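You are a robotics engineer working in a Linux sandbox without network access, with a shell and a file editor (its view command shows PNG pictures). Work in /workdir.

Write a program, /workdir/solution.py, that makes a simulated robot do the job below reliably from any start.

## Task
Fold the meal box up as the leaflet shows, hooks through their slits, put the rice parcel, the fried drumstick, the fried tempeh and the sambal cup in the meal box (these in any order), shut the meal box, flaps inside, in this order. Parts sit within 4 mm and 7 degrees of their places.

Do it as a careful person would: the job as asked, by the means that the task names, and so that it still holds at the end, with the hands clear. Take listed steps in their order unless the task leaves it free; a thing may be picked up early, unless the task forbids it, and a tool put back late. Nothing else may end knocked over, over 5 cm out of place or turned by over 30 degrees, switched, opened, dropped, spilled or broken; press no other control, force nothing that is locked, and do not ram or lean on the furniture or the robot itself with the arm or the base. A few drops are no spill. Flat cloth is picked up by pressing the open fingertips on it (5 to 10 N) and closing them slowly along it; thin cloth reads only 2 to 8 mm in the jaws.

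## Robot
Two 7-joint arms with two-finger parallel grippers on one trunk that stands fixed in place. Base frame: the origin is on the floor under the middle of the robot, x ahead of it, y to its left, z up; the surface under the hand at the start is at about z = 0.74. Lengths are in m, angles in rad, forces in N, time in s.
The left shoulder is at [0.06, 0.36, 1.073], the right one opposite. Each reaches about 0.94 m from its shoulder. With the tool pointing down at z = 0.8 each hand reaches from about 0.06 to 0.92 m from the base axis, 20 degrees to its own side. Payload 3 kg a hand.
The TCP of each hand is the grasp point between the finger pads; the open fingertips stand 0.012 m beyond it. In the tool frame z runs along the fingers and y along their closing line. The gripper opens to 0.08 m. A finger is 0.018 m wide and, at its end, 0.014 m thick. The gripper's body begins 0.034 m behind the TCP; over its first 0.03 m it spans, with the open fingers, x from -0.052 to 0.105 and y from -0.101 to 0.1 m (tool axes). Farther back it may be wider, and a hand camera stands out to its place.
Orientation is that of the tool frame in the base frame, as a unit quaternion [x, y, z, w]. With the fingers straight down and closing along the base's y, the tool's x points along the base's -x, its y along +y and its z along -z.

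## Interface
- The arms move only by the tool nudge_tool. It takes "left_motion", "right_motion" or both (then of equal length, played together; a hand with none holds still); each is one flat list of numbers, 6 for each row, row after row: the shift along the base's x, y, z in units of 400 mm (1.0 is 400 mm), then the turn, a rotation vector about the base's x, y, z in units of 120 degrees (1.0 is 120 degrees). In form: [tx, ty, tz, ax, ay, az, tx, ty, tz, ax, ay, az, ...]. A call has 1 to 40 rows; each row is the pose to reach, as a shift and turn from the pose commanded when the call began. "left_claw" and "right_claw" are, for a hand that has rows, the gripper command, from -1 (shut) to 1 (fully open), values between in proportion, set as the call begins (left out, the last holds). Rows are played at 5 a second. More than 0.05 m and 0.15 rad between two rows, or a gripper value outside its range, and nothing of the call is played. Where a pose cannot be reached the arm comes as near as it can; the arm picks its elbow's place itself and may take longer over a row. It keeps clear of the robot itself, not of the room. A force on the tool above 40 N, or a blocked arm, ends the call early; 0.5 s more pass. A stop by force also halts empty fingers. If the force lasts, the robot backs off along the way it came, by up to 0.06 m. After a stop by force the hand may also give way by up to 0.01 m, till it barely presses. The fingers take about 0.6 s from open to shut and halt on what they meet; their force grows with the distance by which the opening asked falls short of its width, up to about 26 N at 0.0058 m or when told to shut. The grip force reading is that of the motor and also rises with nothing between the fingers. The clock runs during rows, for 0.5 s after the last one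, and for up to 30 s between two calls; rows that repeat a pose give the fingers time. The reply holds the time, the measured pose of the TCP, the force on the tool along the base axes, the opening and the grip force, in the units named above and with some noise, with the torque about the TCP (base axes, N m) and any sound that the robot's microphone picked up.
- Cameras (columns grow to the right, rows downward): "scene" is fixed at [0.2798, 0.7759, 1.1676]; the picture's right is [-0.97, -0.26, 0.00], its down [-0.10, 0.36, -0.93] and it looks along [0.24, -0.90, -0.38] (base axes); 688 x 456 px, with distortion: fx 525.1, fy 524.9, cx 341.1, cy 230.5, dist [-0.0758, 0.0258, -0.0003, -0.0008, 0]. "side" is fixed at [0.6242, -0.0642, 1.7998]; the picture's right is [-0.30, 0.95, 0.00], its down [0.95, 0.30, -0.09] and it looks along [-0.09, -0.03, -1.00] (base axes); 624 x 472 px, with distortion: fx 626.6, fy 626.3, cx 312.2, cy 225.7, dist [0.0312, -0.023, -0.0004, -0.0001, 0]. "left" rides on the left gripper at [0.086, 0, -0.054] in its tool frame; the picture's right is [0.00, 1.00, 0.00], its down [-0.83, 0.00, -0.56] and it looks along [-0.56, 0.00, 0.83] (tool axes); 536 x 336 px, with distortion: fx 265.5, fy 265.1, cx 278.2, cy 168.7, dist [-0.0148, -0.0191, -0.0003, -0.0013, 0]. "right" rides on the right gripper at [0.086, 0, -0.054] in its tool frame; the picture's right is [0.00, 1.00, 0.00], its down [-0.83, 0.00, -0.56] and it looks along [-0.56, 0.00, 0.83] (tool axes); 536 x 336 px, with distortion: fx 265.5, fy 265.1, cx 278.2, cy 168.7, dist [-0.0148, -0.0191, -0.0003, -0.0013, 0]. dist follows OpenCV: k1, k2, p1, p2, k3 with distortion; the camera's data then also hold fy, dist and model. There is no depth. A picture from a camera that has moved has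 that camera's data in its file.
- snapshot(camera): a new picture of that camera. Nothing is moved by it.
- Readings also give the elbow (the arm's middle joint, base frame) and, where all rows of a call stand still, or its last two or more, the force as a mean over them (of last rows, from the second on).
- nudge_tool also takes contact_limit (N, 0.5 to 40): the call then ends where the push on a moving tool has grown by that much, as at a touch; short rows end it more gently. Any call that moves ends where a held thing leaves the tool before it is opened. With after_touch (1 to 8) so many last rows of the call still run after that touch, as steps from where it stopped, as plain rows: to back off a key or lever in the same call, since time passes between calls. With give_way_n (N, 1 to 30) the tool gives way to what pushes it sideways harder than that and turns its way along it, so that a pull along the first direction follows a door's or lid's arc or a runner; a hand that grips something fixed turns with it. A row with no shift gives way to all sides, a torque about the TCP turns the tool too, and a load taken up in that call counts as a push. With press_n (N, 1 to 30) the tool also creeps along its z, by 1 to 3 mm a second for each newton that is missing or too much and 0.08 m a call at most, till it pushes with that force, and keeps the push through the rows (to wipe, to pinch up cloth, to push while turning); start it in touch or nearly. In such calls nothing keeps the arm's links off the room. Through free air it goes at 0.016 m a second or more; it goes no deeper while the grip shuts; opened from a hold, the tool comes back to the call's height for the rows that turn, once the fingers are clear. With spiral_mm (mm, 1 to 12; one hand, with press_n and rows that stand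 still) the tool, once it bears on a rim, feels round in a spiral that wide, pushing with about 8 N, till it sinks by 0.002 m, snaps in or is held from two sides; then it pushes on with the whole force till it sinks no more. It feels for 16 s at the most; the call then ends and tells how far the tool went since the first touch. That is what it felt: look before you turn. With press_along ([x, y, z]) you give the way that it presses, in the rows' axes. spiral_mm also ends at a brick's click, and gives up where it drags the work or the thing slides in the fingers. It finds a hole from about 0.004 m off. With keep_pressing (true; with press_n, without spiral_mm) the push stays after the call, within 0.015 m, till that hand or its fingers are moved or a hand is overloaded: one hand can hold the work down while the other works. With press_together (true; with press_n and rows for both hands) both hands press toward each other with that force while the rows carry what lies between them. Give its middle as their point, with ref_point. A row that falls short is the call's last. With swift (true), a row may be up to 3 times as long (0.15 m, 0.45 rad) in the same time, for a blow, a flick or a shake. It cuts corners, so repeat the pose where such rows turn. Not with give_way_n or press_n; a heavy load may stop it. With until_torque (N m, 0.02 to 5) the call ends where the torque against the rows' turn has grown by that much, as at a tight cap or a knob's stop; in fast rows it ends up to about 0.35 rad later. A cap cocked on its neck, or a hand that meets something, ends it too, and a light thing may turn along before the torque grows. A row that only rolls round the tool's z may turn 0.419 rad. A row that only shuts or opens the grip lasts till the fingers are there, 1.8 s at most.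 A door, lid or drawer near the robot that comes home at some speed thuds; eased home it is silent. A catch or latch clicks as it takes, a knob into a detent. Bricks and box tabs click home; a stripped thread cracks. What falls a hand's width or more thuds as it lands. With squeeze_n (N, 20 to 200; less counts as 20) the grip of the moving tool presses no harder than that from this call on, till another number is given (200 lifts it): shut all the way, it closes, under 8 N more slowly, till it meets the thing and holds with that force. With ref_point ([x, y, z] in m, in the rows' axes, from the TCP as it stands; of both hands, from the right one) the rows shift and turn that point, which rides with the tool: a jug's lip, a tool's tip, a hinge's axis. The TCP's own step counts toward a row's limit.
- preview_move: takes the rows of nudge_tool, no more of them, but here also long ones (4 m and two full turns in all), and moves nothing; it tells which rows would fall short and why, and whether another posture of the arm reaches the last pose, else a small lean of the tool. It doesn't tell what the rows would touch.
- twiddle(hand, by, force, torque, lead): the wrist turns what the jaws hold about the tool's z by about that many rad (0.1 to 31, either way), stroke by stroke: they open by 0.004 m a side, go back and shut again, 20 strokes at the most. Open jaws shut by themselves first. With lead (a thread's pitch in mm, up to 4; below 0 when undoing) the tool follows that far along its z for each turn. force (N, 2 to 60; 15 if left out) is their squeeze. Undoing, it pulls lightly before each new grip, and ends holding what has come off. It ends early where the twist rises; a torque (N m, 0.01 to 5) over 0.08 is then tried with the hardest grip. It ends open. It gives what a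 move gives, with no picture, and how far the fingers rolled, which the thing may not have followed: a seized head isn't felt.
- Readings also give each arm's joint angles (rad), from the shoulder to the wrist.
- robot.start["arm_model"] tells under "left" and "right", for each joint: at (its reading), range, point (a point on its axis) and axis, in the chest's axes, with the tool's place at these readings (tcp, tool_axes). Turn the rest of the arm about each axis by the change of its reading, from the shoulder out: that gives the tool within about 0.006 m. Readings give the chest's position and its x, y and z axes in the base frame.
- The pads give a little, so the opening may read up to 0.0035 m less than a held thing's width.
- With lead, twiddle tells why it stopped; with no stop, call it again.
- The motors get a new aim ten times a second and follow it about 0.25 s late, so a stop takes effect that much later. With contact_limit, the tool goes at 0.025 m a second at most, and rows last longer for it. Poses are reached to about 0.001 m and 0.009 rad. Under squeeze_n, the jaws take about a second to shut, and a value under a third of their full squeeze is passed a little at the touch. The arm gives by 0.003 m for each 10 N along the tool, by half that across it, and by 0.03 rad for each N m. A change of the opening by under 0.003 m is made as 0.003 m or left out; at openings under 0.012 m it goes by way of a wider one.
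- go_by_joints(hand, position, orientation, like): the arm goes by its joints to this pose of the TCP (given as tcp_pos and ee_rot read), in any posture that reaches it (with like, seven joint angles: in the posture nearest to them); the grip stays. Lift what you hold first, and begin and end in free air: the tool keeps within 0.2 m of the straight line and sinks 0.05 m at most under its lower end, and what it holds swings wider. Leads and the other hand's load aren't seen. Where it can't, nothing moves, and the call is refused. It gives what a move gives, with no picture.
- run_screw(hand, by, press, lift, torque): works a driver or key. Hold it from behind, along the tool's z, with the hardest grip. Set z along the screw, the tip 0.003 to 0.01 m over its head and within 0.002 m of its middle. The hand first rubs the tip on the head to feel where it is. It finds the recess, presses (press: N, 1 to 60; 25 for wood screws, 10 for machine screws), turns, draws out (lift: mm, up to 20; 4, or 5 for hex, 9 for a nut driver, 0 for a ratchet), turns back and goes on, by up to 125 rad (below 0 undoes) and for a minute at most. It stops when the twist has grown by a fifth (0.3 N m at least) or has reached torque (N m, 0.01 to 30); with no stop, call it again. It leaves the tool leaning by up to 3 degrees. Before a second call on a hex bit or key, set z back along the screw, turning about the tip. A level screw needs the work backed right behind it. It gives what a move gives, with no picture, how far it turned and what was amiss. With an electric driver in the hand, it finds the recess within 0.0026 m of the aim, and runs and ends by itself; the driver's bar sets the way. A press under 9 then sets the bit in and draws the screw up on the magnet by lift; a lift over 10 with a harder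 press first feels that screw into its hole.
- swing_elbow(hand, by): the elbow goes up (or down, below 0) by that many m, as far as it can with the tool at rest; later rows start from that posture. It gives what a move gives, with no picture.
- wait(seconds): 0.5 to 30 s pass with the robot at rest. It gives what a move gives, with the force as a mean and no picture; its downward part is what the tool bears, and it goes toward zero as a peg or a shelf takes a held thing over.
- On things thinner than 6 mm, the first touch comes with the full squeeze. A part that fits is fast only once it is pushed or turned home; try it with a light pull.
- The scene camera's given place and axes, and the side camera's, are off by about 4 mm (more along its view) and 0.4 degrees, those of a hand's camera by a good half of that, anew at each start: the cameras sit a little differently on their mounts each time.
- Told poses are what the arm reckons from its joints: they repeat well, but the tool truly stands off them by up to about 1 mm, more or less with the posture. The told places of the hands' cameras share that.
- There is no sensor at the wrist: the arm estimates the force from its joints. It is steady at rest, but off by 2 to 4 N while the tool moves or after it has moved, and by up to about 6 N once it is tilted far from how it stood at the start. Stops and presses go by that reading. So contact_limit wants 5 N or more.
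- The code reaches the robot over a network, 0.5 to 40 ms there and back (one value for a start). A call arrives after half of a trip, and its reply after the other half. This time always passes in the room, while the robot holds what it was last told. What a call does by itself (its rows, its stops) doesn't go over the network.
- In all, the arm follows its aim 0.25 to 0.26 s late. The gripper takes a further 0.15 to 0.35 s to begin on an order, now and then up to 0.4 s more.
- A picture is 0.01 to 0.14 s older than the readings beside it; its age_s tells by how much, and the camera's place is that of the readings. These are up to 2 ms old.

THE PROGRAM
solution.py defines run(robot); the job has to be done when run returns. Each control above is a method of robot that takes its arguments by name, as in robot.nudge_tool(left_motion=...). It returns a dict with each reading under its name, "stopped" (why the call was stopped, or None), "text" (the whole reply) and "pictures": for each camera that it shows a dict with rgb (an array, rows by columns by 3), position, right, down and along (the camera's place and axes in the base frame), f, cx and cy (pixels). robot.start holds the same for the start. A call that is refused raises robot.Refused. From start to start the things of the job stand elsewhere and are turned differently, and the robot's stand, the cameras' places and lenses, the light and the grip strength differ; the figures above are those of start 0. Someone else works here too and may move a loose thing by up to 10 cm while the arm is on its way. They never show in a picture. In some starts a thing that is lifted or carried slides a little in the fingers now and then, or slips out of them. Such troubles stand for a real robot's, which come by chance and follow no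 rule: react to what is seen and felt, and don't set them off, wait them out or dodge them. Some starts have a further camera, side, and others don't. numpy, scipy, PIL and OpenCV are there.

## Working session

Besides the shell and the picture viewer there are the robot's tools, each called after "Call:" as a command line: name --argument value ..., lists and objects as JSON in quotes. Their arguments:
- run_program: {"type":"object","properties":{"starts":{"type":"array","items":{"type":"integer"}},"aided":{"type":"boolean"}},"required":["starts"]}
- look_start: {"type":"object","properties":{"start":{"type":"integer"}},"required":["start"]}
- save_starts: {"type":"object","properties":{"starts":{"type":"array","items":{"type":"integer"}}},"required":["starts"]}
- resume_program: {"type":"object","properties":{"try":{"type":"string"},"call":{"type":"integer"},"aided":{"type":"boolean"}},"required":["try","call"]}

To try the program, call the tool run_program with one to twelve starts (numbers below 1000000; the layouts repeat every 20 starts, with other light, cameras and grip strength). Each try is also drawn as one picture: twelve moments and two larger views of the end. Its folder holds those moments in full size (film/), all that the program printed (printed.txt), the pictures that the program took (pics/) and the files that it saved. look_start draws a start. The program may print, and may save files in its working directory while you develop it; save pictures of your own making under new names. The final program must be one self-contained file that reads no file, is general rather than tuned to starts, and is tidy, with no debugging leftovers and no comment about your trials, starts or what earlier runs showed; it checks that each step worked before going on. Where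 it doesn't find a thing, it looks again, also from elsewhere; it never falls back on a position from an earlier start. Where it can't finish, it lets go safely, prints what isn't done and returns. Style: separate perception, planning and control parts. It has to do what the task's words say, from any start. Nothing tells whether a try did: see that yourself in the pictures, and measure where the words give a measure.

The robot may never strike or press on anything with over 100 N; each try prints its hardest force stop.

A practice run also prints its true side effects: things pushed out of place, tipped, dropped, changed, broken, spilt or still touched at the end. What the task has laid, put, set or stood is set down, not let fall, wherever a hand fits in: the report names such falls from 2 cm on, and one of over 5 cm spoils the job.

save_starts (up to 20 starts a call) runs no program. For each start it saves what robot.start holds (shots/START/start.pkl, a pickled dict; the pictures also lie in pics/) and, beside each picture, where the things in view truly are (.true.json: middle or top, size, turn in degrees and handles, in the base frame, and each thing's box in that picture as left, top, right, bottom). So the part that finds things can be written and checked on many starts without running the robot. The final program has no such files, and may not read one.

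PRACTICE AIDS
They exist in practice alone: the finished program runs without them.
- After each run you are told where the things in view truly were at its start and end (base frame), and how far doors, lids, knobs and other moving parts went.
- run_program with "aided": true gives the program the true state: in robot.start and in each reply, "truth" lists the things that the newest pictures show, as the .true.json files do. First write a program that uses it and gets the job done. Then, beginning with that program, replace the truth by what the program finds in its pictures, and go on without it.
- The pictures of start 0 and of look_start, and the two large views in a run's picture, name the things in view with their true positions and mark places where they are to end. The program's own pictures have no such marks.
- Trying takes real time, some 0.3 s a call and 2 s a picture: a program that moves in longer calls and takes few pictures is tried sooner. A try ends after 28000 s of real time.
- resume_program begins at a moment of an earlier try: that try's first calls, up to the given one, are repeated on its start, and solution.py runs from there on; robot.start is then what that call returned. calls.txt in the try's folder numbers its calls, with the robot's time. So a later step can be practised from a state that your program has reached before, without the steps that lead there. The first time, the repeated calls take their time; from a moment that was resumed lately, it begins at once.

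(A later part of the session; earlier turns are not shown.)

Call:
run_program --starts '[195,191,186,197,181,183,185,188,189,194,196,198]' --aided true

```text
start 195: the program ran to its end; ended at 1008 s after 616 calls; force stops 0; side effects: none; picture: runs/061_start195/film.png
truly, at the start (base frame, m): meal box middle [0.553, -0.203, 0.741], turned -106.0 degrees; rice parcel middle [0.658, -0.466, 0.76], turned 67.0 degrees; meal box inside top [0.553, -0.203, 0.741], turned -106.0 degrees; fried drumstick middle [0.722, 0.155, 0.759], turned -38.0 degrees; fried tempeh middle [0.671, 0.078, 0.753], turned -52.0 degrees; sambal cup middle [0.748, -0.497, 0.757], turned 71.0 degrees; yellow tray middle [0.714, 0.127, 0.746], turned -46.0 degrees; meal box back left hook middle [0.665, -0.095, 0.741], turned to 0.0 degrees (shut 90.0, open 0.0); meal box left wall middle [0.587, -0.091, 0.741], turned to 0.0 degrees (shut 90.0, open 0.0); meal box front left hook middle [0.519, -0.052, 0.741], turned to 0.0 degrees (shut 90.0, open 0.0); meal box back left corner tab middle [0.666, -0.123, 0.741], turned to 0.0 degrees (shut 90.0, open 0.0); meal box front left corner tab middle [0.502, -0.075, 0.741], turned to 0.0 degrees (shut 90.0, open 0.0); meal box right wall middle [0.52, -0.316, 0.741], turned to 0.0 degrees (shut 90.0, open 0.0); meal box back right hook middle [0.588, -0.354, 0.741], turned to 0.0 degrees (shut 90.0, open 0.0); meal box left lid wing middle [0.746, -0.16, 0.741], turned to 0.0 degrees (shut 90.0, open 0.0); meal box front right hook middle [0.442, -0.311, 0.741], turned to 0.0 degrees (shut 90.0, open 0.0)
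truly, at the end (base frame, m): meal box middle [0.536, -0.149, 0.741], turned -92.0 degrees; rice parcel middle [0.552, -0.198, 0.757], turned 82.0 degrees; fried drumstick middle [0.543, -0.099, 0.756], turned 72.0 degrees; sambal cup middle [0.507, -0.157, 0.754], turned 67.0 degrees; meal box right lid wing middle [0.536, -0.225, 0.804], turned to 159.0 degrees (shut 90.0, open 0.0); meal box left lid wing middle [0.541, -0.063, 0.798], turned to 91.2 degrees (shut 90.0, open 0.0); meal box left wall middle [0.54, -0.06, 0.77], turned to 90.0 degrees (shut 90.0, open 0.0); meal box back right corner tab middle [0.575, -0.249, 0.768], turned to 62.4 degrees (shut 90.0, open 0.0); meal box front right corner tab middle [0.489, -0.248, 0.768], turned to 54.0 degrees (shut 90.0, open 0.0); meal box right wall middle [0.533, -0.229, 0.769], turned to 105.1 degrees (shut 90.0, open 0.0); meal box front left corner tab middle [0.5, -0.057, 0.768], turned to 90.6 degrees (shut 90.0, open 0.0); meal box back left corner tab middle [0.58, -0.06, 0.768], turned to 89.8 degrees (shut 90.0, open 0.0); meal box front right hook middle [0.509, -0.257, 0.76], turned to 86.8 degrees (shut 90.0, open 0.0); meal box back right hook middle [0.554, -0.254, 0.76], turned to 92.2 degrees (shut 90.0, open 0.0); meal box back left hook middle [0.558, -0.064, 0.76], turned to 91.8 degrees (shut 90.0, open 0.0); meal box lid middle [0.54, -0.149, 0.808], turned to 81.5 degrees (shut 90.0, open 0.0)
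truly, parts that move: meal box back left hook turns from 90 (shut) to 0 (open) degrees: 0 at the start, -0.1 to 172 on the way, 91.8 at the end; meal box left wall turns from 90 (shut) to 0 (open) degrees: 0 at the start, 0 to 167.8 on the way, 90 at the end; meal box front left hook turns from 90 (shut) to 0 (open) degrees: 0 at the start, -0.2 to 172 on the way, 91.5 at the end; meal box back left corner tab turns from 90 (shut) to 0 (open) degrees: 0 at the start, -0.2 to 125.8 on the way, 89.8 at the end; meal box front left corner tab turns from 90 (shut) to 0 (open) degrees: 0 at the start, -0.2 to 90.7 on the way, 90.6 at the end; meal box right wall turns from 90 (shut) to 0 (open) degrees: 0 at the start, 0 to 168.5 on the way, 105.1 at the end; meal box back right hook turns from 90 (shut) to 0 (open) degrees: 0 at the start, -0.2 to 172 on the way, 92.2 at the end; meal box left lid wing turns from 90 (shut) to 0 (open) degrees: 0 at the start, -0.1 to 172 on the way, 91.2 at the end
Not done: shut the lid with its flaps inside

start 191: the program ran to its end; ended at 921 s after 539 calls; force stops 1, the hardest at 40 N; side effects: none; picture: runs/061_start191/film.png
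truly, at the start (base frame, m): meal box middle [0.545, -0.189, 0.741], turned -41.0 degrees; rice parcel middle [0.455, -0.44, 0.76], turned 71.0 degrees; meal box inside top [0.545, -0.189, 0.741], turned -41.0 degrees; fried drumstick middle [0.539, 0.202, 0.759], turned -50.0 degrees; fried tempeh middle [0.473, 0.138, 0.753], turned -64.0 degrees; sambal cup middle [0.547, -0.464, 0.757], turned 75.0 degrees; meal box tuck flap middle [0.706, -0.006, 0.741], turned to 0.0 degrees (shut 90.0, open 0.0); meal box left lid wing middle [0.587, 0.004, 0.741], turned to 0.0 degrees (shut 90.0, open 0.0); yellow tray middle [0.526, 0.176, 0.746], turned -58.0 degrees; meal box lid middle [0.659, -0.059, 0.741], turned to -0.0 degrees (shut 90.0, open 0.0); meal box front wall middle [0.488, -0.254, 0.741], turned to -0.0 degrees (shut 90.0, open 0.0); meal box front left corner tab middle [0.407, -0.181, 0.741], turned to 0.0 degrees (shut 90.0, open 0.0); pink tray middle [0.494, -0.45, 0.746], turned 75.0 degrees; meal box back left corner tab middle [0.52, -0.053, 0.741], turned to 0.0 degrees (shut 90.0, open 0.0); meal box front right corner tab middle [0.57, -0.325, 0.741], turned to 0.0 degrees (shut 90.0, open 0.0); meal box front left hook middle [0.393, -0.157, 0.741], turned to 0.0 degrees (shut 90.0, open 0.0)
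truly, at the end (base frame, m): meal box middle [0.456, -0.136, 0.741], turned -88.0 degrees; rice parcel middle [0.473, -0.183, 0.757], turned 85.0 degrees; meal box left lid wing middle [0.455, -0.05, 0.788], turned to 91.1 degrees (shut 90.0, open 0.0); meal box right lid wing middle [0.461, -0.221, 0.788], turned to 92.4 degrees (shut 90.0, open 0.0); meal box left wall middle [0.453, -0.047, 0.77], turned to 89.6 degrees (shut 90.0, open 0.0); meal box right wall middle [0.459, -0.224, 0.77], turned to 90.5 degrees (shut 90.0, open 0.0); meal box back left corner tab middle [0.493, -0.044, 0.768], turned to 89.9 degrees (shut 90.0, open 0.0); meal box front left corner tab middle [0.413, -0.047, 0.768], turned to 89.8 degrees (shut 90.0, open 0.0); meal box back right corner tab middle [0.499, -0.224, 0.768], turned to 90.3 degrees (shut 90.0, open 0.0); meal box front right corner tab middle [0.419, -0.227, 0.768], turned to 89.8 degrees (shut 90.0, open 0.0); meal box back right hook middle [0.477, -0.22, 0.759], turned to 92.0 degrees (shut 90.0, open 0.0); meal box lid middle [0.458, -0.136, 0.798], turned to 91.2 degrees (shut 90.0, open 0.0); meal box tuck flap middle [0.4, -0.137, 0.784], turned to 86.3 degrees (shut 90.0, open 0.0); meal box back wall middle [0.515, -0.134, 0.769], turned to 88.9 degrees (shut 90.0, open 0.0); meal box front wall middle [0.397, -0.137, 0.769], turned to 89.6 degrees (shut 90.0, open 0.0); pink tray middle [0.494, -0.45, 0.746], turned 76.0 degrees
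truly, parts that move: meal box tuck flap turns from 90 (shut) to 0 (open) degrees: 0 at the start, -0.8 to 104.3 on the way, 86.3 at the end; meal box left lid wing turns from 90 (shut) to 0 (open) degrees: 0 at the start, -0.2 to 172 on the way, 91.1 at the end; meal box lid turns from 90 (shut) to 0 (open) degrees: -0 at the start, -1.8 to 91.2 on the way, 91.2 at the end; meal box front wall turns from 90 (shut) to 0 (open) degrees: -0 at the start, -0.1 to 90.5 on the way, 89.6 at the end; meal box front left corner tab turns from 90 (shut) to 0 (open) degrees: 0 at the start, -0.2 to 90.6 on the way, 89.8 at the end; meal box back left corner tab turns from 90 (shut) to 0 (open) degrees: 0 at the start, -0.2 to 121.8 on the way, 89.9 at the end; meal box front right corner tab turns from 90 (shut) to 0 (open) degrees: 0 at the start, -0.2 to 90.7 on the way, 89.8 at the end; meal box front left hook turns from 90 (shut) to 0 (open) degrees: 0 at the start, -0.2 to 172 on the way, 92.4 at the end
Setback in trying to slide the blank to the table's edge: a move was stopped in row 39 (right hand): the force on the tool passed its limit at 40 N (the readings are from after the stop); the commanded pose is now the measured one
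Setback in trying to fold up the left wall: the wall slipped off the fingers
The meal box is folded, filled and shut.

start 186: the program ran to its end; ended at 869 s after 505 calls; force stops 0; side effects: none; picture: runs/061_start186/film.png
truly, at the start (base frame, m): meal box middle [0.503, -0.11, 0.741], turned -127.0 degrees; rice parcel middle [0.648, -0.543, 0.76], turned -67.0 degrees; meal box inside top [0.503, -0.11, 0.741], turned -127.0 degrees; fried drumstick middle [0.545, 0.187, 0.759], turned -76.0 degrees; fried tempeh middle [0.459, 0.158, 0.753], turned -90.0 degrees; sambal cup middle [0.563, -0.586, 0.757], turned -63.0 degrees; meal box back right hook middle [0.482, -0.263, 0.741], turned to 0.0 degrees (shut 90.0, open 0.0); meal box back right corner tab middle [0.505, -0.248, 0.741], turned to 0.0 degrees (shut 90.0, open 0.0); meal box right wall middle [0.432, -0.203, 0.741], turned to 0.0 degrees (shut 90.0, open 0.0); meal box right lid wing middle [0.583, -0.29, 0.741], turned to 0.0 degrees (shut 90.0, open 0.0); meal box front right hook middle [0.36, -0.171, 0.741], turned to 0.0 degrees (shut 90.0, open 0.0); meal box left wall middle [0.573, -0.016, 0.741], turned to 0.0 degrees (shut 90.0, open 0.0); meal box back left hook middle [0.645, -0.048, 0.741], turned to 0.0 degrees (shut 90.0, open 0.0); meal box back left corner tab middle [0.637, -0.074, 0.741], turned to 0.0 degrees (shut 90.0, open 0.0); meal box front left hook middle [0.523, 0.044, 0.741], turned to 0.0 degrees (shut 90.0, open 0.0); meal box front right corner tab middle [0.369, -0.145, 0.741], turned to 0.0 degrees (shut 90.0, open 0.0)
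truly, at the end (base frame, m): meal box middle [0.449, -0.111, 0.741], turned -89.0 degrees; rice parcel middle [0.463, -0.161, 0.757], turned -86.0 degrees; meal box right lid wing middle [0.453, -0.196, 0.789], turned to 92.6 degrees (shut 90.0, open 0.0); meal box left lid wing middle [0.451, -0.025, 0.789], turned to 92.6 degrees (shut 90.0, open 0.0); meal box right wall middle [0.45, -0.199, 0.77], turned to 90.3 degrees (shut 90.0, open 0.0); meal box left wall middle [0.448, -0.023, 0.77], turned to 90.3 degrees (shut 90.0, open 0.0); meal box back left corner tab middle [0.488, -0.02, 0.768], turned to 90.2 degrees (shut 90.0, open 0.0); meal box back right corner tab middle [0.491, -0.2, 0.768], turned to 90.2 degrees (shut 90.0, open 0.0); meal box front right corner tab middle [0.41, -0.202, 0.768], turned to 89.6 degrees (shut 90.0, open 0.0); meal box front left corner tab middle [0.408, -0.021, 0.768], turned to 89.7 degrees (shut 90.0, open 0.0); meal box lid middle [0.451, -0.111, 0.799], turned to 90.6 degrees (shut 90.0, open 0.0); meal box tuck flap middle [0.393, -0.111, 0.786], turned to 85.9 degrees (shut 90.0, open 0.0); yellow tray middle [0.523, 0.17, 0.746], turned -84.0 degrees; meal box back wall middle [0.508, -0.11, 0.769], turned to 88.8 degrees (shut 90.0, open 0.0); meal box front wall middle [0.391, -0.111, 0.769], turned to 88.8 degrees (shut 90.0, open 0.0); pink tray middle [0.612, -0.561, 0.746], turned -63.0 degrees
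truly, parts that move: meal box back right hook turns from 90 (shut) to 0 (open) degrees: 0 at the start, -0.2 to 172 on the way, 92.3 at the end; meal box back right corner tab turns from 90 (shut) to 0 (open) degrees: 0 at the start, -0.2 to 124.3 on the way, 90.2 at the end; meal box right wall turns from 90 (shut) to 0 (open) degrees: 0 at the start, 0 to 168.6 on the way, 90.3 at the end; meal box right lid wing turns from 90 (shut) to 0 (open) degrees: 0 at the start, -0.2 to 172 on the way, 92.6 at the end; meal box front right hook turns from 90 (shut) to 0 (open) degrees: 0 at the start, -0.1 to 172 on the way, 92.5 at the end; meal box left wall turns from 90 (shut) to 0 (open) degrees: 0 at the start, 0 to 167.9 on the way, 90.3 at the end; meal box back left hook turns from 90 (shut) to 0 (open) degrees: 0 at the start, -0.2 to 172 on the way, 92.4 at the end; meal box back left corner tab turns from 90 (shut) to 0 (open) degrees: 0 at the start, -0.2 to 123 on the way, 90.2 at the end
The meal box is folded, filled and shut.

start 197: the program ran to its end; ended at 847 s after 507 calls; force stops 0; side effects: none; picture: runs/061_start197/film.png
truly, at the start (base frame, m): meal box middle [0.619, -0.055, 0.741], turned -1.0 degrees; rice parcel middle [0.709, -0.362, 0.76], turned -121.0 degrees; meal box inside top [0.619, -0.055, 0.741], turned -1.0 degrees; fried drumstick middle [0.664, 0.415, 0.759], turned -153.0 degrees; fried tempeh middle [0.617, 0.494, 0.753], turned -167.0 degrees; sambal cup middle [0.625, -0.319, 0.757], turned -117.0 degrees; meal box front left corner tab middle [0.509, -0.138, 0.741], turned to 0.0 degrees (shut 90.0, open 0.0); meal box front left hook middle [0.483, -0.128, 0.741], turned to 0.0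 degrees (shut 90.0, open 0.0); meal box left wall middle [0.502, -0.053, 0.741], turned to 0.0 degrees (shut 90.0, open 0.0); meal box front wall middle [0.618, -0.142, 0.741], turned to -0.0 degrees (shut 90.0, open 0.0); meal box back left hook middle [0.486, 0.024, 0.741], turned to 0.0 degrees (shut 90.0, open 0.0); meal box back left corner tab middle [0.512, 0.033, 0.741], turned to 0.0 degrees (shut 90.0, open 0.0); meal box back wall middle [0.621, 0.032, 0.741], turned to -0.0 degrees (shut 90.0, open 0.0); meal box front right corner tab middle [0.726, -0.142, 0.741], turned to 0.0 degrees (shut 90.0, open 0.0); meal box tuck flap middle [0.624, 0.189, 0.741], turned to 0.0 degrees (shut 90.0, open 0.0); meal box left lid wing middle [0.527, 0.12, 0.741], turned to 0.0 degrees (shut 90.0, open 0.0)
truly, at the end (base frame, m): meal box middle [0.554, 0.003, 0.741], turned -93.0 degrees; rice parcel middle [0.566, -0.049, 0.757], turned -95.0 degrees; meal box left lid wing middle [0.559, 0.088, 0.79], turned to 92.7 degrees (shut 90.0, open 0.0); meal box right lid wing middle [0.551, -0.083, 0.79], turned to 92.4 degrees (shut 90.0, open 0.0); meal box left wall middle [0.558, 0.091, 0.77], turned to 90.6 degrees (shut 90.0, open 0.0); meal box right wall middle [0.55, -0.086, 0.77], turned to 89.6 degrees (shut 90.0, open 0.0); meal box back left corner tab middle [0.598, 0.091, 0.768], turned to 90.3 degrees (shut 90.0, open 0.0); meal box back right corner tab middle [0.59, -0.089, 0.768], turned to 89.7 degrees (shut 90.0, open 0.0); meal box front left corner tab middle [0.519, 0.095, 0.768], turned to 89.9 degrees (shut 90.0, open 0.0); meal box front right corner tab middle [0.51, -0.086, 0.768], turned to 89.7 degrees (shut 90.0, open 0.0); meal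 box lid middle [0.555, 0.003, 0.799], turned to 88.7 degrees (shut 90.0, open 0.0); meal box tuck flap middle [0.498, 0.005, 0.787], turned to 89.9 degrees (shut 90.0, open 0.0); meal box back wall middle [0.612, 0.0, 0.769], turned to 90.1 degrees (shut 90.0, open 0.0); meal box front wall middle [0.496, 0.005, 0.769], turned to 89.6 degrees (shut 90.0, open 0.0); pink tray middle [0.674, -0.344, 0.746], turned -117.0 degrees; yellow tray middle [0.642, 0.434, 0.746], turned -161.0 degrees
truly, parts that move: meal box front left corner tab turns from 90 (shut) to 0 (open) degrees: 0 at the start, -0.2 to 90.6 on the way, 89.9 at the end; meal box front left hook turns from 90 (shut) to 0 (open) degrees: 0 at the start, -0.1 to 172 on the way, 92.7 at the end; meal box left wall turns from 90 (shut) to 0 (open) degrees: 0 at the start, 0 to 168.2 on the way, 90.6 at the end; meal box front wall turns from 90 (shut) to 0 (open) degrees: -0 at the start, -0 to 90.4 on the way, 89.6 at the end; meal box back left hook turns from 90 (shut) to 0 (open) degrees: 0 at the start, -0.1 to 172 on the way, 92.3 at the end; meal box back left corner tab turns from 90 (shut) to 0 (open) degrees: 0 at the start, -0.2 to 124.7 on the way, 90.3 at the end; meal box back wall turns from 90 (shut) to 0 (open) degrees: -0 at the start, -0 to 90.5 on the way, 90.1 at the end; meal box front right corner tab turns from 90 (shut) to 0 (open) degrees: 0 at the start, -0.2 to 90.6 on the way, 89.7 at the end
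The meal box is folded, filled and shut.

start 181: the program ran to its end; ended at 827 s after 498 calls; force stops 0; side effects: none; picture: runs/061_start181/film.png
truly, at the start (base frame, m): meal box middle [0.61, -0.162, 0.741], turned 81.0 degrees; rice parcel middle [0.618, -0.412, 0.76], turned -103.0 degrees; meal box inside top [0.61, -0.162, 0.741], turned 81.0 degrees; fried drumstick middle [0.562, 0.283, 0.759], turned -87.0 degrees; fried tempeh middle [0.471, 0.272, 0.753], turned -101.0 degrees; sambal cup middle [0.525, -0.398, 0.757], turned -99.0 degrees; meal box back right hook middle [0.557, -0.017, 0.741], turned to 0.0 degrees (shut 90.0, open 0.0); meal box right wall middle [0.629, -0.047, 0.741], turned to 0.0 degrees (shut 90.0, open 0.0); meal box front right hook middle [0.707, -0.041, 0.741], turned to 0.0 degrees (shut 90.0, open 0.0); yellow tray middle [0.536, 0.271, 0.746], turned -95.0 degrees; meal box back right corner tab middle [0.543, -0.041, 0.741], turned to 0.0 degrees (shut 90.0, open 0.0); meal box back left hook middle [0.513, -0.283, 0.741], turned to 0.0 degrees (shut 90.0, open 0.0); meal box back left corner tab middle [0.508, -0.256, 0.741], turned to 0.0 degrees (shut 90.0, open 0.0); meal box front right corner tab middle [0.712, -0.069, 0.741], turned to 0.0 degrees (shut 90.0, open 0.0); meal box left lid wing middle [0.424, -0.229, 0.741], turned to 0.0 degrees (shut 90.0, open 0.0); meal box left wall middle [0.591, -0.278, 0.741], turned to 0.0 degrees (shut 90.0, open 0.0)
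truly, at the end (base frame, m): meal box middle [0.456, -0.001, 0.741], turned -87.0 degrees; rice parcel middle [0.473, -0.052, 0.757], turned -94.0 degrees; meal box right lid wing middle [0.463, -0.086, 0.788], turned to 93.0 degrees (shut 90.0, open 0.0); meal box left lid wing middle [0.454, 0.084, 0.788], turned to 91.4 degrees (shut 90.0, open 0.0); meal box right wall middle [0.46, -0.089, 0.77], turned to 90.7 degrees (shut 90.0, open 0.0); meal box left wall middle [0.452, 0.087, 0.77], turned to 89.6 degrees (shut 90.0, open 0.0); meal box back right corner tab middle [0.501, -0.089, 0.768], turned to 90.3 degrees (shut 90.0, open 0.0); meal box back left corner tab middle [0.492, 0.091, 0.768], turned to 89.8 degrees (shut 90.0, open 0.0); meal box front right corner tab middle [0.421, -0.093, 0.768], turned to 89.8 degrees (shut 90.0, open 0.0); meal box front left corner tab middle [0.412, 0.087, 0.768], turned to 89.7 degrees (shut 90.0, open 0.0); meal box lid middle [0.458, -0.001, 0.798], turned to 91.1 degrees (shut 90.0, open 0.0); meal box tuck flap middle [0.4, -0.004, 0.785], turned to 86.0 degrees (shut 90.0, open 0.0); yellow tray middle [0.536, 0.271, 0.746], turned -95.0 degrees; meal box back wall middle [0.515, 0.001, 0.769], turned to 88.9 degrees (shut 90.0, open 0.0); meal box front wall middle [0.398, -0.004, 0.769], turned to 89.2 degrees (shut 90.0, open 0.0); pink tray middle [0.579, -0.406, 0.746], turned -99.0 degrees
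truly, parts that move: meal box back right hook turns from 90 (shut) to 0 (open) degrees: 0 at the start, -0.1 to 172 on the way, 92.2 at the end; meal box right wall turns from 90 (shut) to 0 (open) degrees: 0 at the start, 0 to 168.7 on the way, 90.7 at the end; meal box front right hook turns from 90 (shut) to 0 (open) degrees: 0 at the start, -0.1 to 172 on the way, 92.3 at the end; meal box back right corner tab turns from 90 (shut) to 0 (open) degrees: 0 at the start, -0.2 to 124.7 on the way, 90.3 at the end; meal box back left hook turns from 90 (shut) to 0 (open) degrees: 0 at the start, -0.1 to 172 on the way, 92.6 at the end; meal box back left corner tab turns from 90 (shut) to 0 (open) degrees: 0 at the start, -0.2 to 126.9 on the way, 89.8 at the end; meal box front right corner tab turns from 90 (shut) to 0 (open) degrees: 0 at the start, -0.2 to 90.7 on the way, 89.8 at the end; meal box left lid wing turns from 90 (shut) to 0 (open) degrees: 0 at the start, -0.1 to 172 on the way, 91.4 at the end
The meal box is folded, filled and shut.

start 183: the program ran to its end; ended at 1000 s after 587 calls; force stops 0; side effects: none; picture: runs/061_start183/film.png
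truly, at the start (base frame, m): meal box middle [0.523, 0.017, 0.741], turned 129.0 degrees; rice parcel middle [0.605, -0.369, 0.76], turned 109.0 degrees; meal box inside top [0.523, 0.017, 0.741], turned 129.0 degrees; fried drumstick middle [0.521, 0.34, 0.759], turned 165.0 degrees; fried tempeh middle [0.538, 0.431, 0.753], turned 151.0 degrees; sambal cup middle [0.692, -0.333, 0.757], turned 113.0 degrees; meal box front right corner tab middle [0.521, 0.156, 0.741], turned to 0.0 degrees (shut 90.0, open 0.0); yellow tray middle [0.517, 0.369, 0.746], turned 157.0 degrees; meal box front wall middle [0.59, 0.072, 0.741], turned to -0.0 degrees (shut 90.0, open 0.0); pink tray middle [0.642, -0.354, 0.746], turned 113.0 degrees; meal box right wall middle [0.449, 0.109, 0.741], turned to 0.0 degrees (shut 90.0, open 0.0); meal box back left hook middle [0.548, -0.136, 0.741], turned to 0.0 degrees (shut 90.0, open 0.0); meal box left wall middle [0.596, -0.074, 0.741], turned to 0.0 degrees (shut 90.0, open 0.0); meal box back left corner tab middle [0.525, -0.121, 0.741], turned to 0.0 degrees (shut 90.0, open 0.0); meal box front left hook middle [0.667, -0.04, 0.741], turned to 0.0 degrees (shut 90.0, open 0.0); meal box front left corner tab middle [0.657, -0.014, 0.741], turned to 0.0 degrees (shut 90.0, open 0.0)
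truly, at the end (base frame, m): meal box middle [0.414, -0.007, 0.741], turned -86.0 degrees; rice parcel middle [0.434, -0.057, 0.757], turned 97.0 degrees; fried drumstick middle [0.418, 0.046, 0.756], turned 83.0 degrees; fried tempeh middle [0.444, -0.007, 0.75], turned -177.0 degrees; sambal cup middle [0.392, -0.019, 0.754], turned 102.0 degrees; meal box right lid wing middle [0.428, -0.091, 0.824], turned to 92.7 degrees (shut 90.0, open 0.0); meal box left lid wing middle [0.416, 0.079, 0.824], turned to 92.6 degrees (shut 90.0, open 0.0); meal box tuck flap middle [0.373, -0.01, 0.855], turned to 87.0 degrees (shut 90.0, open 0.0); meal box lid middle [0.427, -0.006, 0.832], turned to 55.0 degrees (shut 90.0, open 0.0); meal box right wall middle [0.421, -0.095, 0.77], turned to 90.3 degrees (shut 90.0, open 0.0); meal box left wall middle [0.408, 0.081, 0.77], turned to 89.9 degrees (shut 90.0, open 0.0); meal box back right corner tab middle [0.461, -0.094, 0.768], turned to 89.7 degrees (shut 90.0, open 0.0); meal box front right corner tab middle [0.381, -0.1, 0.768], turned to 88.9 degrees (shut 90.0, open 0.0); meal box back left corner tab middle [0.448, 0.086, 0.768], turned to 89.7 degrees (shut 90.0, open 0.0); meal box front left corner tab middle [0.368, 0.08, 0.768], turned to 88.9 degrees (shut 90.0, open 0.0); meal box back right hook middle [0.439, -0.091, 0.759], turned to 92.0 degrees (shut 90.0, open 0.0)
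truly, parts that move: meal box front right corner tab turns from 90 (shut) to 0 (open) degrees: 0 at the start, -0.2 to 90.6 on the way, 88.9 at the end; meal box front wall turns from 90 (shut) to 0 (open) degrees: -0 at the start, -0.1 to 90.5 on the way, 88.8 at the end; meal box right wall turns from 90 (shut) to 0 (open) degrees: 0 at the start, 0 to 168.5 on the way, 90.3 at the end; meal box back left hook turns from 90 (shut) to 0 (open) degrees: 0 at the start, -0.2 to 172 on the way, 91.9 at the end; meal box left wall turns from 90 (shut) to 0 (open) degrees: 0 at the start, 0 to 167.8 on the way, 89.9 at the end; meal box back left corner tab turns from 90 (shut) to 0 (open) degrees: 0 at the start, -0.2 to 123.4 on the way, 89.7 at the end; meal box front left hook turns from 90 (shut) to 0 (open) degrees: 0 at the start, -0.2 to 172 on the way, 92 at the end; meal box front left corner tab turns from 90 (shut) to 0 (open) degrees: 0 at the start, -0.2 to 90.6 on the way, 88.9 at the end
Not done: shut the lid with its flaps inside

start 185: the program ran to its end; ended at 856 s after 513 calls; force stops 0; side effects: none; picture: runs/061_start185/film.png
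truly, at the start (base frame, m): meal box middle [0.614, 0.057, 0.741], turned -21.0 degrees; rice parcel middle [0.572, -0.389, 0.76], turned -172.0 degrees; meal box inside top [0.614, 0.057, 0.741], turned -21.0 degrees; fried drumstick middle [0.666, 0.429, 0.759], turned -94.0 degrees; fried tempeh middle [0.574, 0.428, 0.753], turned -108.0 degrees; sambal cup middle [0.552, -0.296, 0.757], turned -168.0 degrees; meal box left lid wing middle [0.587, 0.253, 0.741], turned to 0.0 degrees (shut 90.0, open 0.0); meal box front wall middle [0.583, -0.024, 0.741], turned to -0.0 degrees (shut 90.0, open 0.0); meal box front right corner tab middle [0.686, -0.061, 0.741], turned to 0.0 degrees (shut 90.0, open 0.0); meal box front right hook middle [0.713, -0.062, 0.741], turned to 0.0 degrees (shut 90.0, open 0.0); meal box back left corner tab middle [0.543, 0.176, 0.741], turned to 0.0 degrees (shut 90.0, open 0.0); meal box lid middle [0.676, 0.219, 0.741], turned to -0.0 degrees (shut 90.0, open 0.0); meal box back left hook middle [0.515, 0.177, 0.741], turned to 0.0 degrees (shut 90.0, open 0.0); meal box tuck flap middle [0.701, 0.285, 0.741], turned to 0.0 degrees (shut 90.0, open 0.0); pink tray middle [0.563, -0.35, 0.746], turned -168.0 degrees; meal box back wall middle [0.645, 0.139, 0.741], turned to -0.0 degrees (shut 90.0, open 0.0)
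truly, at the end (base frame, m): meal box middle [0.55, 0.007, 0.741], turned -93.0 degrees; fried drumstick middle [0.555, 0.058, 0.756], turned 70.0 degrees; meal box left lid wing middle [0.557, 0.092, 0.789], turned to 92.0 degrees (shut 90.0, open 0.0); meal box right lid wing middle [0.547, -0.079, 0.789], turned to 92.4 degrees (shut 90.0, open 0.0); meal box left wall middle [0.555, 0.094, 0.77], turned to 90.8 degrees (shut 90.0, open 0.0); meal box right wall middle [0.545, -0.082, 0.77], turned to 89.6 degrees (shut 90.0, open 0.0); meal box back left corner tab middle [0.595, 0.094, 0.768], turned to 90.2 degrees (shut 90.0, open 0.0); meal box back right corner tab middle [0.585, -0.086, 0.768], turned to 89.7 degrees (shut 90.0, open 0.0); meal box front left corner tab middle [0.515, 0.099, 0.768], turned to 89.9 degrees (shut 90.0, open 0.0); meal box front right corner tab middle [0.505, -0.081, 0.768], turned to 89.7 degrees (shut 90.0, open 0.0); meal box lid middle [0.552, 0.007, 0.799], turned to 89.5 degrees (shut 90.0, open 0.0); meal box tuck flap middle [0.494, 0.01, 0.787], turned to 88.4 degrees (shut 90.0, open 0.0); meal box back wall middle [0.608, 0.003, 0.769], turned to 89.3 degrees (shut 90.0, open 0.0); meal box front wall middle [0.492, 0.01, 0.769], turned to 89.6 degrees (shut 90.0, open 0.0); pink tray middle [0.563, -0.35, 0.746], turned -168.0 degrees; yellow tray middle [0.638, 0.419, 0.746], turned -102.0 degrees
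truly, parts that move: meal box left lid wing turns from 90 (shut) to 0 (open) degrees: 0 at the start, -2.7 to 172 on the way, 92 at the end; meal box front wall turns from 90 (shut) to 0 (open) degrees: -0 at the start, -0.1 to 90.4 on the way, 89.6 at the end; meal box front right corner tab turns from 90 (shut) to 0 (open) degrees: 0 at the start, -0.1 to 90.6 on the way, 89.7 at the end; meal box front right hook turns from 90 (shut) to 0 (open) degrees: 0 at the start, -0.2 to 172 on the way, 92.5 at the end; meal box back left corner tab turns from 90 (shut) to 0 (open) degrees: 0 at the start, -0.2 to 125 on the way, 90.2 at the end; meal box lid turns from 90 (shut) to 0 (open) degrees: -0 at the start, -2 to 89.5 on the way, 89.5 at the end; meal box back left hook turns from 90 (shut) to 0 (open) degrees: 0 at the start, -0.1 to 172 on the way, 87.8 at the end; meal box tuck flap turns from 90 (shut) to 0 (open) degrees: 0 at the start, -0.6 to 101 on the way, 88.4 at the end
The meal box is folded, filled and shut.

start 188: the program ran to its end; ended at 839 s after 501 calls; force stops 0; side effects: none; picture: runs/061_start188/film.png
truly, at the start (base frame, m): meal box middle [0.623, 0.013, 0.741], turned -169.0 degrees; rice parcel middle [0.602, -0.333, 0.76], turned 23.0 degrees; meal box inside top [0.623, 0.013, 0.741], turned -169.0 degrees; fried drumstick middle [0.676, 0.365, 0.759], turned 45.0 degrees; fried tempeh middle [0.746, 0.306, 0.753], turned 31.0 degrees; sambal cup middle [0.645, -0.418, 0.757], turned 27.0 degrees; meal box front wall middle [0.605, 0.098, 0.741], turned to -0.0 degrees (shut 90.0, open 0.0); meal box front right corner tab middle [0.499, 0.075, 0.741], turned to 0.0 degrees (shut 90.0,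 open 0.0); meal box right lid wing middle [0.563, -0.176, 0.741], turned to 0.0 degrees (shut 90.0, open 0.0); meal box front right hook middle [0.475, 0.061, 0.741], turned to 0.0 degrees (shut 90.0, open 0.0); yellow tray middle [0.703, 0.355, 0.746], turned 37.0 degrees; meal box tuck flap middle [0.671, -0.226, 0.741], turned to 0.0 degrees (shut 90.0, open 0.0); pink tray middle [0.62, -0.369, 0.746], turned 27.0 degrees; meal box lid middle [0.657, -0.157, 0.741], turned to -0.0 degrees (shut 90.0, open 0.0); meal box front left corner tab middle [0.712, 0.118, 0.741], turned to 0.0 degrees (shut 90.0, open 0.0); meal box back right corner tab middle [0.533, -0.093, 0.741], turned to 0.0 degrees (shut 90.0, open 0.0)
truly, at the end (base frame, m): meal box middle [0.553, 0.004, 0.741], turned -91.0 degrees; rice parcel middle [0.569, -0.046, 0.757], turned 92.0 degrees; meal box left lid wing middle [0.557, 0.088, 0.789], turned to 95.9 degrees (shut 90.0, open 0.0); meal box right lid wing middle [0.553, -0.082, 0.789], turned to 90.7 degrees (shut 90.0, open 0.0); meal box left wall middle [0.555, 0.091, 0.77], turned to 91.1 degrees (shut 90.0, open 0.0); meal box right wall middle [0.551, -0.085, 0.77], turned to 90.0 degrees (shut 90.0, open 0.0); meal box back left corner tab middle [0.595, 0.093, 0.768], turned to 90.5 degrees (shut 90.0, open 0.0); meal box back right corner tab middle [0.591, -0.087, 0.768], turned to 90.3 degrees (shut 90.0, open 0.0); meal box front left corner tab middle [0.515, 0.095, 0.768], turned to 89.9 degrees (shut 90.0, open 0.0); meal box front right corner tab middle [0.512, -0.086, 0.768], turned to 89.8 degrees (shut 90.0, open 0.0); meal box lid middle [0.555, 0.004, 0.799], turned to 90.4 degrees (shut 90.0, open 0.0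); meal box tuck flap middle [0.497, 0.005, 0.785], turned to 87.6 degrees (shut 90.0, open 0.0); meal box back wall middle [0.612, 0.002, 0.769], turned to 89.2 degrees (shut 90.0, open 0.0); meal box front wall middle [0.495, 0.005, 0.769], turned to 89.7 degrees (shut 90.0, open 0.0); pink tray middle [0.62, -0.369, 0.746], turned 27.0 degrees; yellow tray middle [0.703, 0.355, 0.746], turned 37.0 degrees
truly, parts that move: meal box front wall turns from 90 (shut) to 0 (open) degrees: -0 at the start, -0 to 90.5 on the way, 89.7 at the end; meal box front right corner tab turns from 90 (shut) to 0 (open) degrees: 0 at the start, -0.2 to 90.6 on the way, 89.8 at the end; meal box right lid wing turns from 90 (shut) to 0 (open) degrees: 0 at the start, -1.7 to 172 on the way, 90.7 at the end; meal box front right hook turns from 90 (shut) to 0 (open) degrees: 0 at the start, -0.2 to 172 on the way, 91.9 at the end; meal box tuck flap turns from 90 (shut) to 0 (open) degrees: 0 at the start, -0.3 to 105.4 on the way, 87.6 at the end; meal box lid turns from 90 (shut) to 0 (open) degrees: -0 at the start, -2.7 to 90.4 on the way, 90.4 at the end; meal box front left corner tab turns from 90 (shut) to 0 (open) degrees: 0 at the start, -0.2 to 90.7 on the way, 89.9 at the end; meal box back right corner tab turns from 90 (shut) to 0 (open) degrees: 0 at the start, -0.1 to 124.7 on the way, 90.3 at the end
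The meal box is folded, filled and shut.

start 189: the program ran to its end; ended at 809 s after 492 calls; force stops 0; side effects: none; picture: runs/061_start189/film.png
truly, at the start (base frame, m): meal box middle [0.482, -0.117, 0.741], turned 46.0 degrees; rice parcel middle [0.585, -0.518, 0.76], turned -169.0 degrees; meal box inside top [0.482, -0.117, 0.741], turned 46.0 degrees; fried drumstick middle [0.442, 0.351, 0.759], turned 15.0 degrees; fried tempeh middle [0.473, 0.265, 0.753], turned 1.0 degrees; sambal cup middle [0.56, -0.427, 0.757], turned -165.0 degrees; meal box back right corner tab middle [0.497, 0.021, 0.741], turned to 0.0 degrees (shut 90.0, open 0.0); meal box right lid wing middle [0.425, 0.072, 0.741], turned to 0.0 degrees (shut 90.0, open 0.0); meal box back right hook middle [0.522, 0.033, 0.741], turned to 0.0 degrees (shut 90.0, open 0.0); pink tray middle [0.575, -0.48, 0.746], turned -165.0 degrees; meal box right wall middle [0.564, -0.033, 0.741], turned to 0.0 degrees (shut 90.0, open 0.0); meal box lid middle [0.358, 0.004, 0.741], turned to -0.0 degrees (shut 90.0, open 0.0); meal box back wall middle [0.42, -0.056, 0.741], turned to -0.0 degrees (shut 90.0, open 0.0); meal box front left corner tab middle [0.467, -0.254, 0.741], turned to 0.0 degrees (shut 90.0, open 0.0); meal box tuck flap middle [0.308, 0.054, 0.741], turned to 0.0 degrees (shut 90.0, open 0.0); meal box front left hook middle [0.442, -0.267, 0.741], turned to 0.0 degrees (shut 90.0, open 0.0)
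truly, at the end (base frame, m): meal box middle [0.458, -0.004, 0.741], turned -86.0 degrees; rice parcel middle [0.48, -0.053, 0.757], turned -87.0 degrees; meal box left lid wing middle [0.454, 0.082, 0.789], turned to 92.3 degrees (shut 90.0, open 0.0); meal box right lid wing middle [0.467, -0.089, 0.789], turned to 92.3 degrees (shut 90.0, open 0.0); meal box left wall middle [0.451, 0.085, 0.77], turned to 89.6 degrees (shut 90.0, open 0.0); meal box right wall middle [0.465, -0.091, 0.77], turned to 90.8 degrees (shut 90.0, open 0.0); meal box back left corner tab middle [0.491, 0.089, 0.768], turned to 89.8 degrees (shut 90.0, open 0.0); meal box back right corner tab middle [0.505, -0.09, 0.768], turned to 90.4 degrees (shut 90.0, open 0.0); meal box front left corner tab middle [0.412, 0.083, 0.768], turned to 89.8 degrees (shut 90.0, open 0.0); meal box front right corner tab middle [0.426, -0.097, 0.768], turned to 89.8 degrees (shut 90.0, open 0.0); meal box lid middle [0.46, -0.003, 0.798], turned to 90.7 degrees (shut 90.0, open 0.0); meal box tuck flap middle [0.402, -0.008, 0.785], turned to 86.8 degrees (shut 90.0, open 0.0); meal box back wall middle [0.517, 0.001, 0.769], turned to 88.9 degrees (shut 90.0, open 0.0); meal box front wall middle [0.4, -0.008, 0.769], turned to 89.5 degrees (shut 90.0, open 0.0); yellow tray middle [0.46, 0.329, 0.746], turned 7.0 degrees; leaflet middle [0.763, -0.118, 0.873], turned -86.0 degrees
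truly, parts that move: meal box back right corner tab turns from 90 (shut) to 0 (open) degrees: 0 at the start, -0.2 to 124.9 on the way, 90.4 at the end; meal box right lid wing turns from 90 (shut) to 0 (open) degrees: 0 at the start, 0 to 172 on the way, 92.3 at the end; meal box back right hook turns from 90 (shut) to 0 (open) degrees: 0 at the start, -0.2 to 172 on the way, 92.4 at the end; meal box right wall turns from 90 (shut) to 0 (open) degrees: 0 at the start, 0 to 168.1 on the way, 90.8 at the end; meal box lid turns from 90 (shut) to 0 (open) degrees: -0 at the start, -1.7 to 90.7 on the way, 90.7 at the end; meal box back wall turns from 90 (shut) to 0 (open) degrees: -0 at the start, -0 to 90.5 on the way, 88.9 at the end; meal box front left corner tab turns from 90 (shut) to 0 (open) degrees: 0 at the start, -0.2 to 90.7 on the way, 89.8 at the end; meal box tuck flap turns from 90 (shut) to 0 (open) degrees: 0 at the start, -0.1 to 106.3 on the way, 86.8 at the end
The meal box is folded, filled and shut.

start 194: the program ran to its end; ended at 953 s after 585 calls; force stops 1, the hardest at 40 N; side effects: none; picture: runs/061_start194/film.png
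truly, at the start (base frame, m): meal box middle [0.523, -0.043, 0.741], turned -129.0 degrees; rice parcel middle [0.665, -0.368, 0.76], turned -56.0 degrees; meal box inside top [0.523, -0.043, 0.741], turned -129.0 degrees; fried drumstick middle [0.559, 0.288, 0.759], turned 57.0 degrees; fried tempeh middle [0.64, 0.245, 0.753], turned 43.0 degrees; sambal cup middle [0.59, -0.427, 0.757], turned -52.0 degrees; meal box right lid wing middle [0.596, -0.227, 0.741], turned to 0.0 degrees (shut 90.0, open 0.0); meal box back right corner tab middle [0.52, -0.181, 0.741], turned to 0.0 degrees (shut 90.0, open 0.0); meal box back right hook middle [0.496, -0.196, 0.741], turned to 0.0 degrees (shut 90.0, open 0.0); meal box lid middle [0.657, -0.153, 0.741], turned to -0.0 degrees (shut 90.0, open 0.0); meal box back wall middle [0.59, -0.098, 0.741], turned to -0.0 degrees (shut 90.0, open 0.0); meal box right wall middle [0.448, -0.134, 0.741], turned to 0.0 degrees (shut 90.0, open 0.0); meal box tuck flap middle [0.711, -0.198, 0.741], turned to 0.0 degrees (shut 90.0, open 0.0); pink tray middle [0.634, -0.393, 0.746], turned -52.0 degrees; meal box front right hook middle [0.378, -0.099, 0.741], turned to 0.0 degrees (shut 90.0, open 0.0); yellow tray middle [0.587, 0.284, 0.746], turned 49.0 degrees
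truly, at the end (base frame, m): meal box middle [0.495, -0.012, 0.741], turned -89.0 degrees; rice parcel middle [0.508, -0.064, 0.757], turned -96.0 degrees; meal box right lid wing middle [0.497, -0.098, 0.789], turned to 92.3 degrees (shut 90.0, open 0.0); meal box left lid wing middle [0.495, 0.073, 0.789], turned to 92.1 degrees (shut 90.0, open 0.0); meal box left wall middle [0.494, 0.076, 0.77], turned to 90.3 degrees (shut 90.0, open 0.0); meal box right wall middle [0.496, -0.1, 0.77], turned to 90.7 degrees (shut 90.0, open 0.0); meal box back left corner tab middle [0.534, 0.078, 0.768], turned to 90.3 degrees (shut 90.0, open 0.0); meal box back right corner tab middle [0.536, -0.102, 0.768], turned to 90.3 degrees (shut 90.0, open 0.0); meal box front right corner tab middle [0.457, -0.103, 0.768], turned to 89.8 degrees (shut 90.0, open 0.0); meal box front left corner tab middle [0.455, 0.077, 0.768], turned to 89.9 degrees (shut 90.0, open 0.0); meal box lid middle [0.496, -0.012, 0.799], turned to 89.3 degrees (shut 90.0, open 0.0); meal box tuck flap middle [0.439, -0.013, 0.786], turned to 89.5 degrees (shut 90.0, open 0.0); meal box back wall middle [0.554, -0.012, 0.769], turned to 90.1 degrees (shut 90.0, open 0.0); meal box front wall middle [0.437, -0.013, 0.769], turned to 89.6 degrees (shut 90.0, open 0.0); yellow tray middle [0.587, 0.284, 0.746], turned 49.0 degrees; pink tray middle [0.634, -0.393, 0.746], turned -52.0 degrees
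truly, parts that move: meal box right lid wing turns from 90 (shut) to 0 (open) degrees: 0 at the start, -2.9 to 172 on the way, 92.3 at the end; meal box back right corner tab turns from 90 (shut) to 0 (open) degrees: 0 at the start, -0.1 to 122.5 on the way, 90.3 at the end; meal box back right hook turns from 90 (shut) to 0 (open) degrees: 0 at the start, -0.2 to 172 on the way, 92 at the end; meal box lid turns from 90 (shut) to 0 (open) degrees: -0 at the start, -3.1 to 89.3 on the way, 89.3 at the end; meal box back wall turns from 90 (shut) to 0 (open) degrees: -0 at the start, -0 to 90.6 on the way, 90.1 at the end; meal box right wall turns from 90 (shut) to 0 (open) degrees: 0 at the start, 0 to 167.8 on the way, 90.7 at the end; meal box tuck flap turns from 90 (shut) to 0 (open) degrees: 0 at the start, -0.6 to 113.3 on the way, 89.5 at the end; meal box front right hook turns from 90 (shut) to 0 (open) degrees: 0 at the start, -0.1 to 172 on the way, 91.9 at the end
Setback in trying to bend the back left tab: a move was stopped in row 5 (left hand): the force on the tool passed its limit at 40 N (the readings are from after the stop); the commanded pose is now the measured one
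The meal box is folded, filled and shut.

start 196: the program ran to its end; ended at 853 s after 515 calls; force stops 0; side effects: none; picture: runs/061_start196/film.png
truly, at the start (base frame, m): meal box middle [0.519, -0.145, 0.741], turned 163.0 degrees; rice parcel middle [0.68, -0.445, 0.76], turned -94.0 degrees; meal box inside top [0.519, -0.145, 0.742], turned 163.0 degrees; fried drumstick middle [0.57, 0.191, 0.759], turned 127.0 degrees; fried tempeh middle [0.639, 0.252, 0.753], turned 113.0 degrees; sambal cup middle [0.585, -0.445, 0.758], turned -90.0 degrees; meal box tuck flap middle [0.45, -0.379, 0.741], turned to 0.0 degrees (shut 90.0, open 0.0); meal box lid middle [0.47, -0.311, 0.741], turned to -0.0 degrees (shut 90.0, open 0.0); meal box right lid wing middle [0.378, -0.284, 0.741], turned to 0.0 degrees (shut 90.0, open 0.0); yellow tray middle [0.584, 0.216, 0.746], turned 119.0 degrees; meal box left lid wing middle [0.561, -0.338, 0.741], turned to -0.0 degrees (shut 90.0, open 0.0); meal box back wall middle [0.494, -0.229, 0.741], turned to -0.0 degrees (shut 90.0, open 0.0); meal box back right corner tab middle [0.39, -0.196, 0.741], turned to 0.0 degrees (shut 90.0, open 0.0); meal box back right hook middle [0.368, -0.18, 0.741], turned to 0.0 degrees (shut 90.0, open 0.0); meal box back left corner tab middle [0.599, -0.258, 0.741], turned to 0.0 degrees (shut 90.0, open 0.0); meal box back left hook middle [0.627, -0.257, 0.741], turned to 0.0 degrees (shut 90.0, open 0.0)
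truly, at the end (base frame, m): meal box middle [0.509, -0.091, 0.741], turned -86.0 degrees; fried drumstick middle [0.508, -0.039, 0.756], turned 83.0 degrees; meal box right lid wing middle [0.517, -0.175, 0.789], turned to 92.9 degrees (shut 90.0, open 0.0); meal box left lid wing middle [0.505, -0.005, 0.789], turned to 92.9 degrees (shut 90.0, open 0.0); meal box right wall middle [0.515, -0.178, 0.77], turned to 90.3 degrees (shut 90.0, open 0.0); meal box left wall middle [0.503, -0.002, 0.77], turned to 89.6 degrees (shut 90.0, open 0.0); meal box back right corner tab middle [0.555, -0.178, 0.768], turned to 90.3 degrees (shut 90.0, open 0.0); meal box back left corner tab middle [0.543, 0.002, 0.768], turned to 89.7 degrees (shut 90.0, open 0.0); meal box front right corner tab middle [0.475, -0.183, 0.768], turned to 89.8 degrees (shut 90.0, open 0.0); meal box front left corner tab middle [0.463, -0.003, 0.768], turned to 89.7 degrees (shut 90.0, open 0.0); meal box lid middle [0.511, -0.09, 0.798], turned to 90.9 degrees (shut 90.0, open 0.0); meal box tuck flap middle [0.453, -0.094, 0.785], turned to 86.2 degrees (shut 90.0, open 0.0); meal box back wall middle [0.568, -0.087, 0.769], turned to 88.9 degrees (shut 90.0, open 0.0); meal box front wall middle [0.45, -0.095, 0.769], turned to 89.2 degrees (shut 90.0, open 0.0); yellow tray middle [0.584, 0.216, 0.746], turned 119.0 degrees; pink tray middle [0.643, -0.44, 0.746], turned -93.0 degrees
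truly, parts that move: meal box tuck flap turns from 90 (shut) to 0 (open) degrees: 0 at the start, -0.1 to 106.6 on the way, 86.2 at the end; meal box lid turns from 90 (shut) to 0 (open) degrees: -0 at the start, -1.9 to 90.9 on the way, 90.9 at the end; meal box right lid wing turns from 90 (shut) to 0 (open) degrees: 0 at the start, -0.4 to 172 on the way, 92.9 at the end; meal box left lid wing turns from 90 (shut) to 0 (open) degrees: -0 at the start, -0.1 to 172 on the way, 92.9 at the end; meal box back wall turns from 90 (shut) to 0 (open) degrees: -0 at the start, -0 to 90.5 on the way, 88.9 at the end; meal box back right corner tab turns from 90 (shut) to 0 (open) degrees: 0 at the start, -0.2 to 123.2 on the way, 90.3 at the end; meal box back right hook turns from 90 (shut) to 0 (open) degrees: 0 at the start, -0.2 to 172 on the way, 92.1 at the end; meal box back left corner tab turns from 90 (shut) to 0 (open) degrees: 0 at the start, -0.2 to 122.5 on the way, 89.7 at the end
The meal box is folded, filled and shut.

start 198: the program ran to its end; ended at 851 s after 515 calls; force stops 0; side effects: none; picture: runs/061_start198/film.png
truly, at the start (base frame, m): meal box middle [0.575, 0.042, 0.741], turned -175.0 degrees; rice parcel middle [0.651, -0.339, 0.76], turned -12.0 degrees; meal box inside top [0.575, 0.042, 0.741], turned -175.0 degrees; fried drumstick middle [0.789, 0.307, 0.759], turned -7.0 degrees; fried tempeh middle [0.786, 0.215, 0.753], turned -21.0 degrees; sambal cup middle [0.637, -0.433, 0.757], turned -8.0 degrees; meal box front wall middle [0.568, 0.128, 0.741], turned to -0.0 degrees (shut 90.0, open 0.0); meal box front right corner tab middle [0.459, 0.117, 0.741], turned to 0.0 degrees (shut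 90.0, open 0.0); meal box tuck flap middle [0.597, -0.201, 0.741], turned to 0.0 degrees (shut 90.0, open 0.0); meal box front left corner tab middle [0.676, 0.136, 0.741], turned to 0.0 degrees (shut 90.0, open 0.0); meal box front right hook middle [0.434, 0.106, 0.741], turned to 0.0 degrees (shut 90.0, open 0.0); meal box right lid wing middle [0.495, -0.139, 0.741], turned to 0.0 degrees (shut 90.0, open 0.0); meal box front left hook middle [0.703, 0.13, 0.741], turned to 0.0 degrees (shut 90.0, open 0.0); meal box lid middle [0.59, -0.131, 0.741], turned to -0.0 degrees (shut 90.0, open 0.0); pink tray middle [0.645, -0.378, 0.746], turned -8.0 degrees; meal box right wall middle [0.458, 0.031, 0.741], turned to 0.0 degrees (shut 90.0, open 0.0)
truly, at the end (base frame, m): meal box middle [0.494, 0.004, 0.741], turned -93.0 degrees; rice parcel middle [0.507, -0.047, 0.757], turned -95.0 degrees; meal box left lid wing middle [0.501, 0.089, 0.789], turned to 92.5 degrees (shut 90.0, open 0.0); meal box right lid wing middle [0.493, -0.082, 0.789], turned to 92.0 degrees (shut 90.0, open 0.0); meal box left wall middle [0.499, 0.091, 0.77], turned to 91.1 degrees (shut 90.0, open 0.0); meal box right wall middle [0.49, -0.085, 0.77], turned to 89.6 degrees (shut 90.0, open 0.0); meal box back left corner tab middle [0.539, 0.092, 0.768], turned to 90.4 degrees (shut 90.0, open 0.0); meal box back right corner tab middle [0.53, -0.088, 0.768], turned to 89.7 degrees (shut 90.0, open 0.0); meal box front left corner tab middle [0.459, 0.096, 0.768], turned to 89.8 degrees (shut 90.0, open 0.0); meal box front right corner tab middle [0.45, -0.085, 0.768], turned to 89.7 degrees (shut 90.0, open 0.0); meal box lid middle [0.496, 0.004, 0.799], turned to 90.4 degrees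 (shut 90.0, open 0.0); meal box tuck flap middle [0.438, 0.006, 0.786], turned to 86.8 degrees (shut 90.0, open 0.0); meal box back wall middle [0.553, 0.001, 0.769], turned to 89.0 degrees (shut 90.0, open 0.0); meal box front wall middle [0.436, 0.007, 0.769], turned to 89.3 degrees (shut 90.0, open 0.0); pink tray middle [0.645, -0.378, 0.746], turned -8.0 degrees; yellow tray middle [0.797, 0.279, 0.746], turned -15.0 degrees
truly, parts that move: meal box front wall turns from 90 (shut) to 0 (open) degrees: -0 at the start, -0 to 90.5 on the way, 89.3 at the end; meal box front right corner tab turns from 90 (shut) to 0 (open) degrees: 0 at the start, -0.2 to 90.6 on the way, 89.7 at the end; meal box tuck flap turns from 90 (shut) to 0 (open) degrees: 0 at the start, -2.9 to 105.9 on the way, 86.8 at the end; meal box front left corner tab turns from 90 (shut) to 0 (open) degrees: 0 at the start, -0.2 to 90.6 on the way, 89.8 at the end; meal box front right hook turns from 90 (shut) to 0 (open) degrees: 0 at the start, -0.2 to 172 on the way, 92.1 at the end; meal box right lid wing turns from 90 (shut) to 0 (open) degrees: 0 at the start, -0.1 to 172 on the way, 92 at the end; meal box front left hook turns from 90 (shut) to 0 (open) degrees: 0 at the start, -0.1 to 172 on the way, 92.1 at the end; meal box lid turns from 90 (shut) to 0 (open) degrees: -0 at the start, -0.4 to 90.4 on the way, 90.4 at the end
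The meal box is folded, filled and shut.
```

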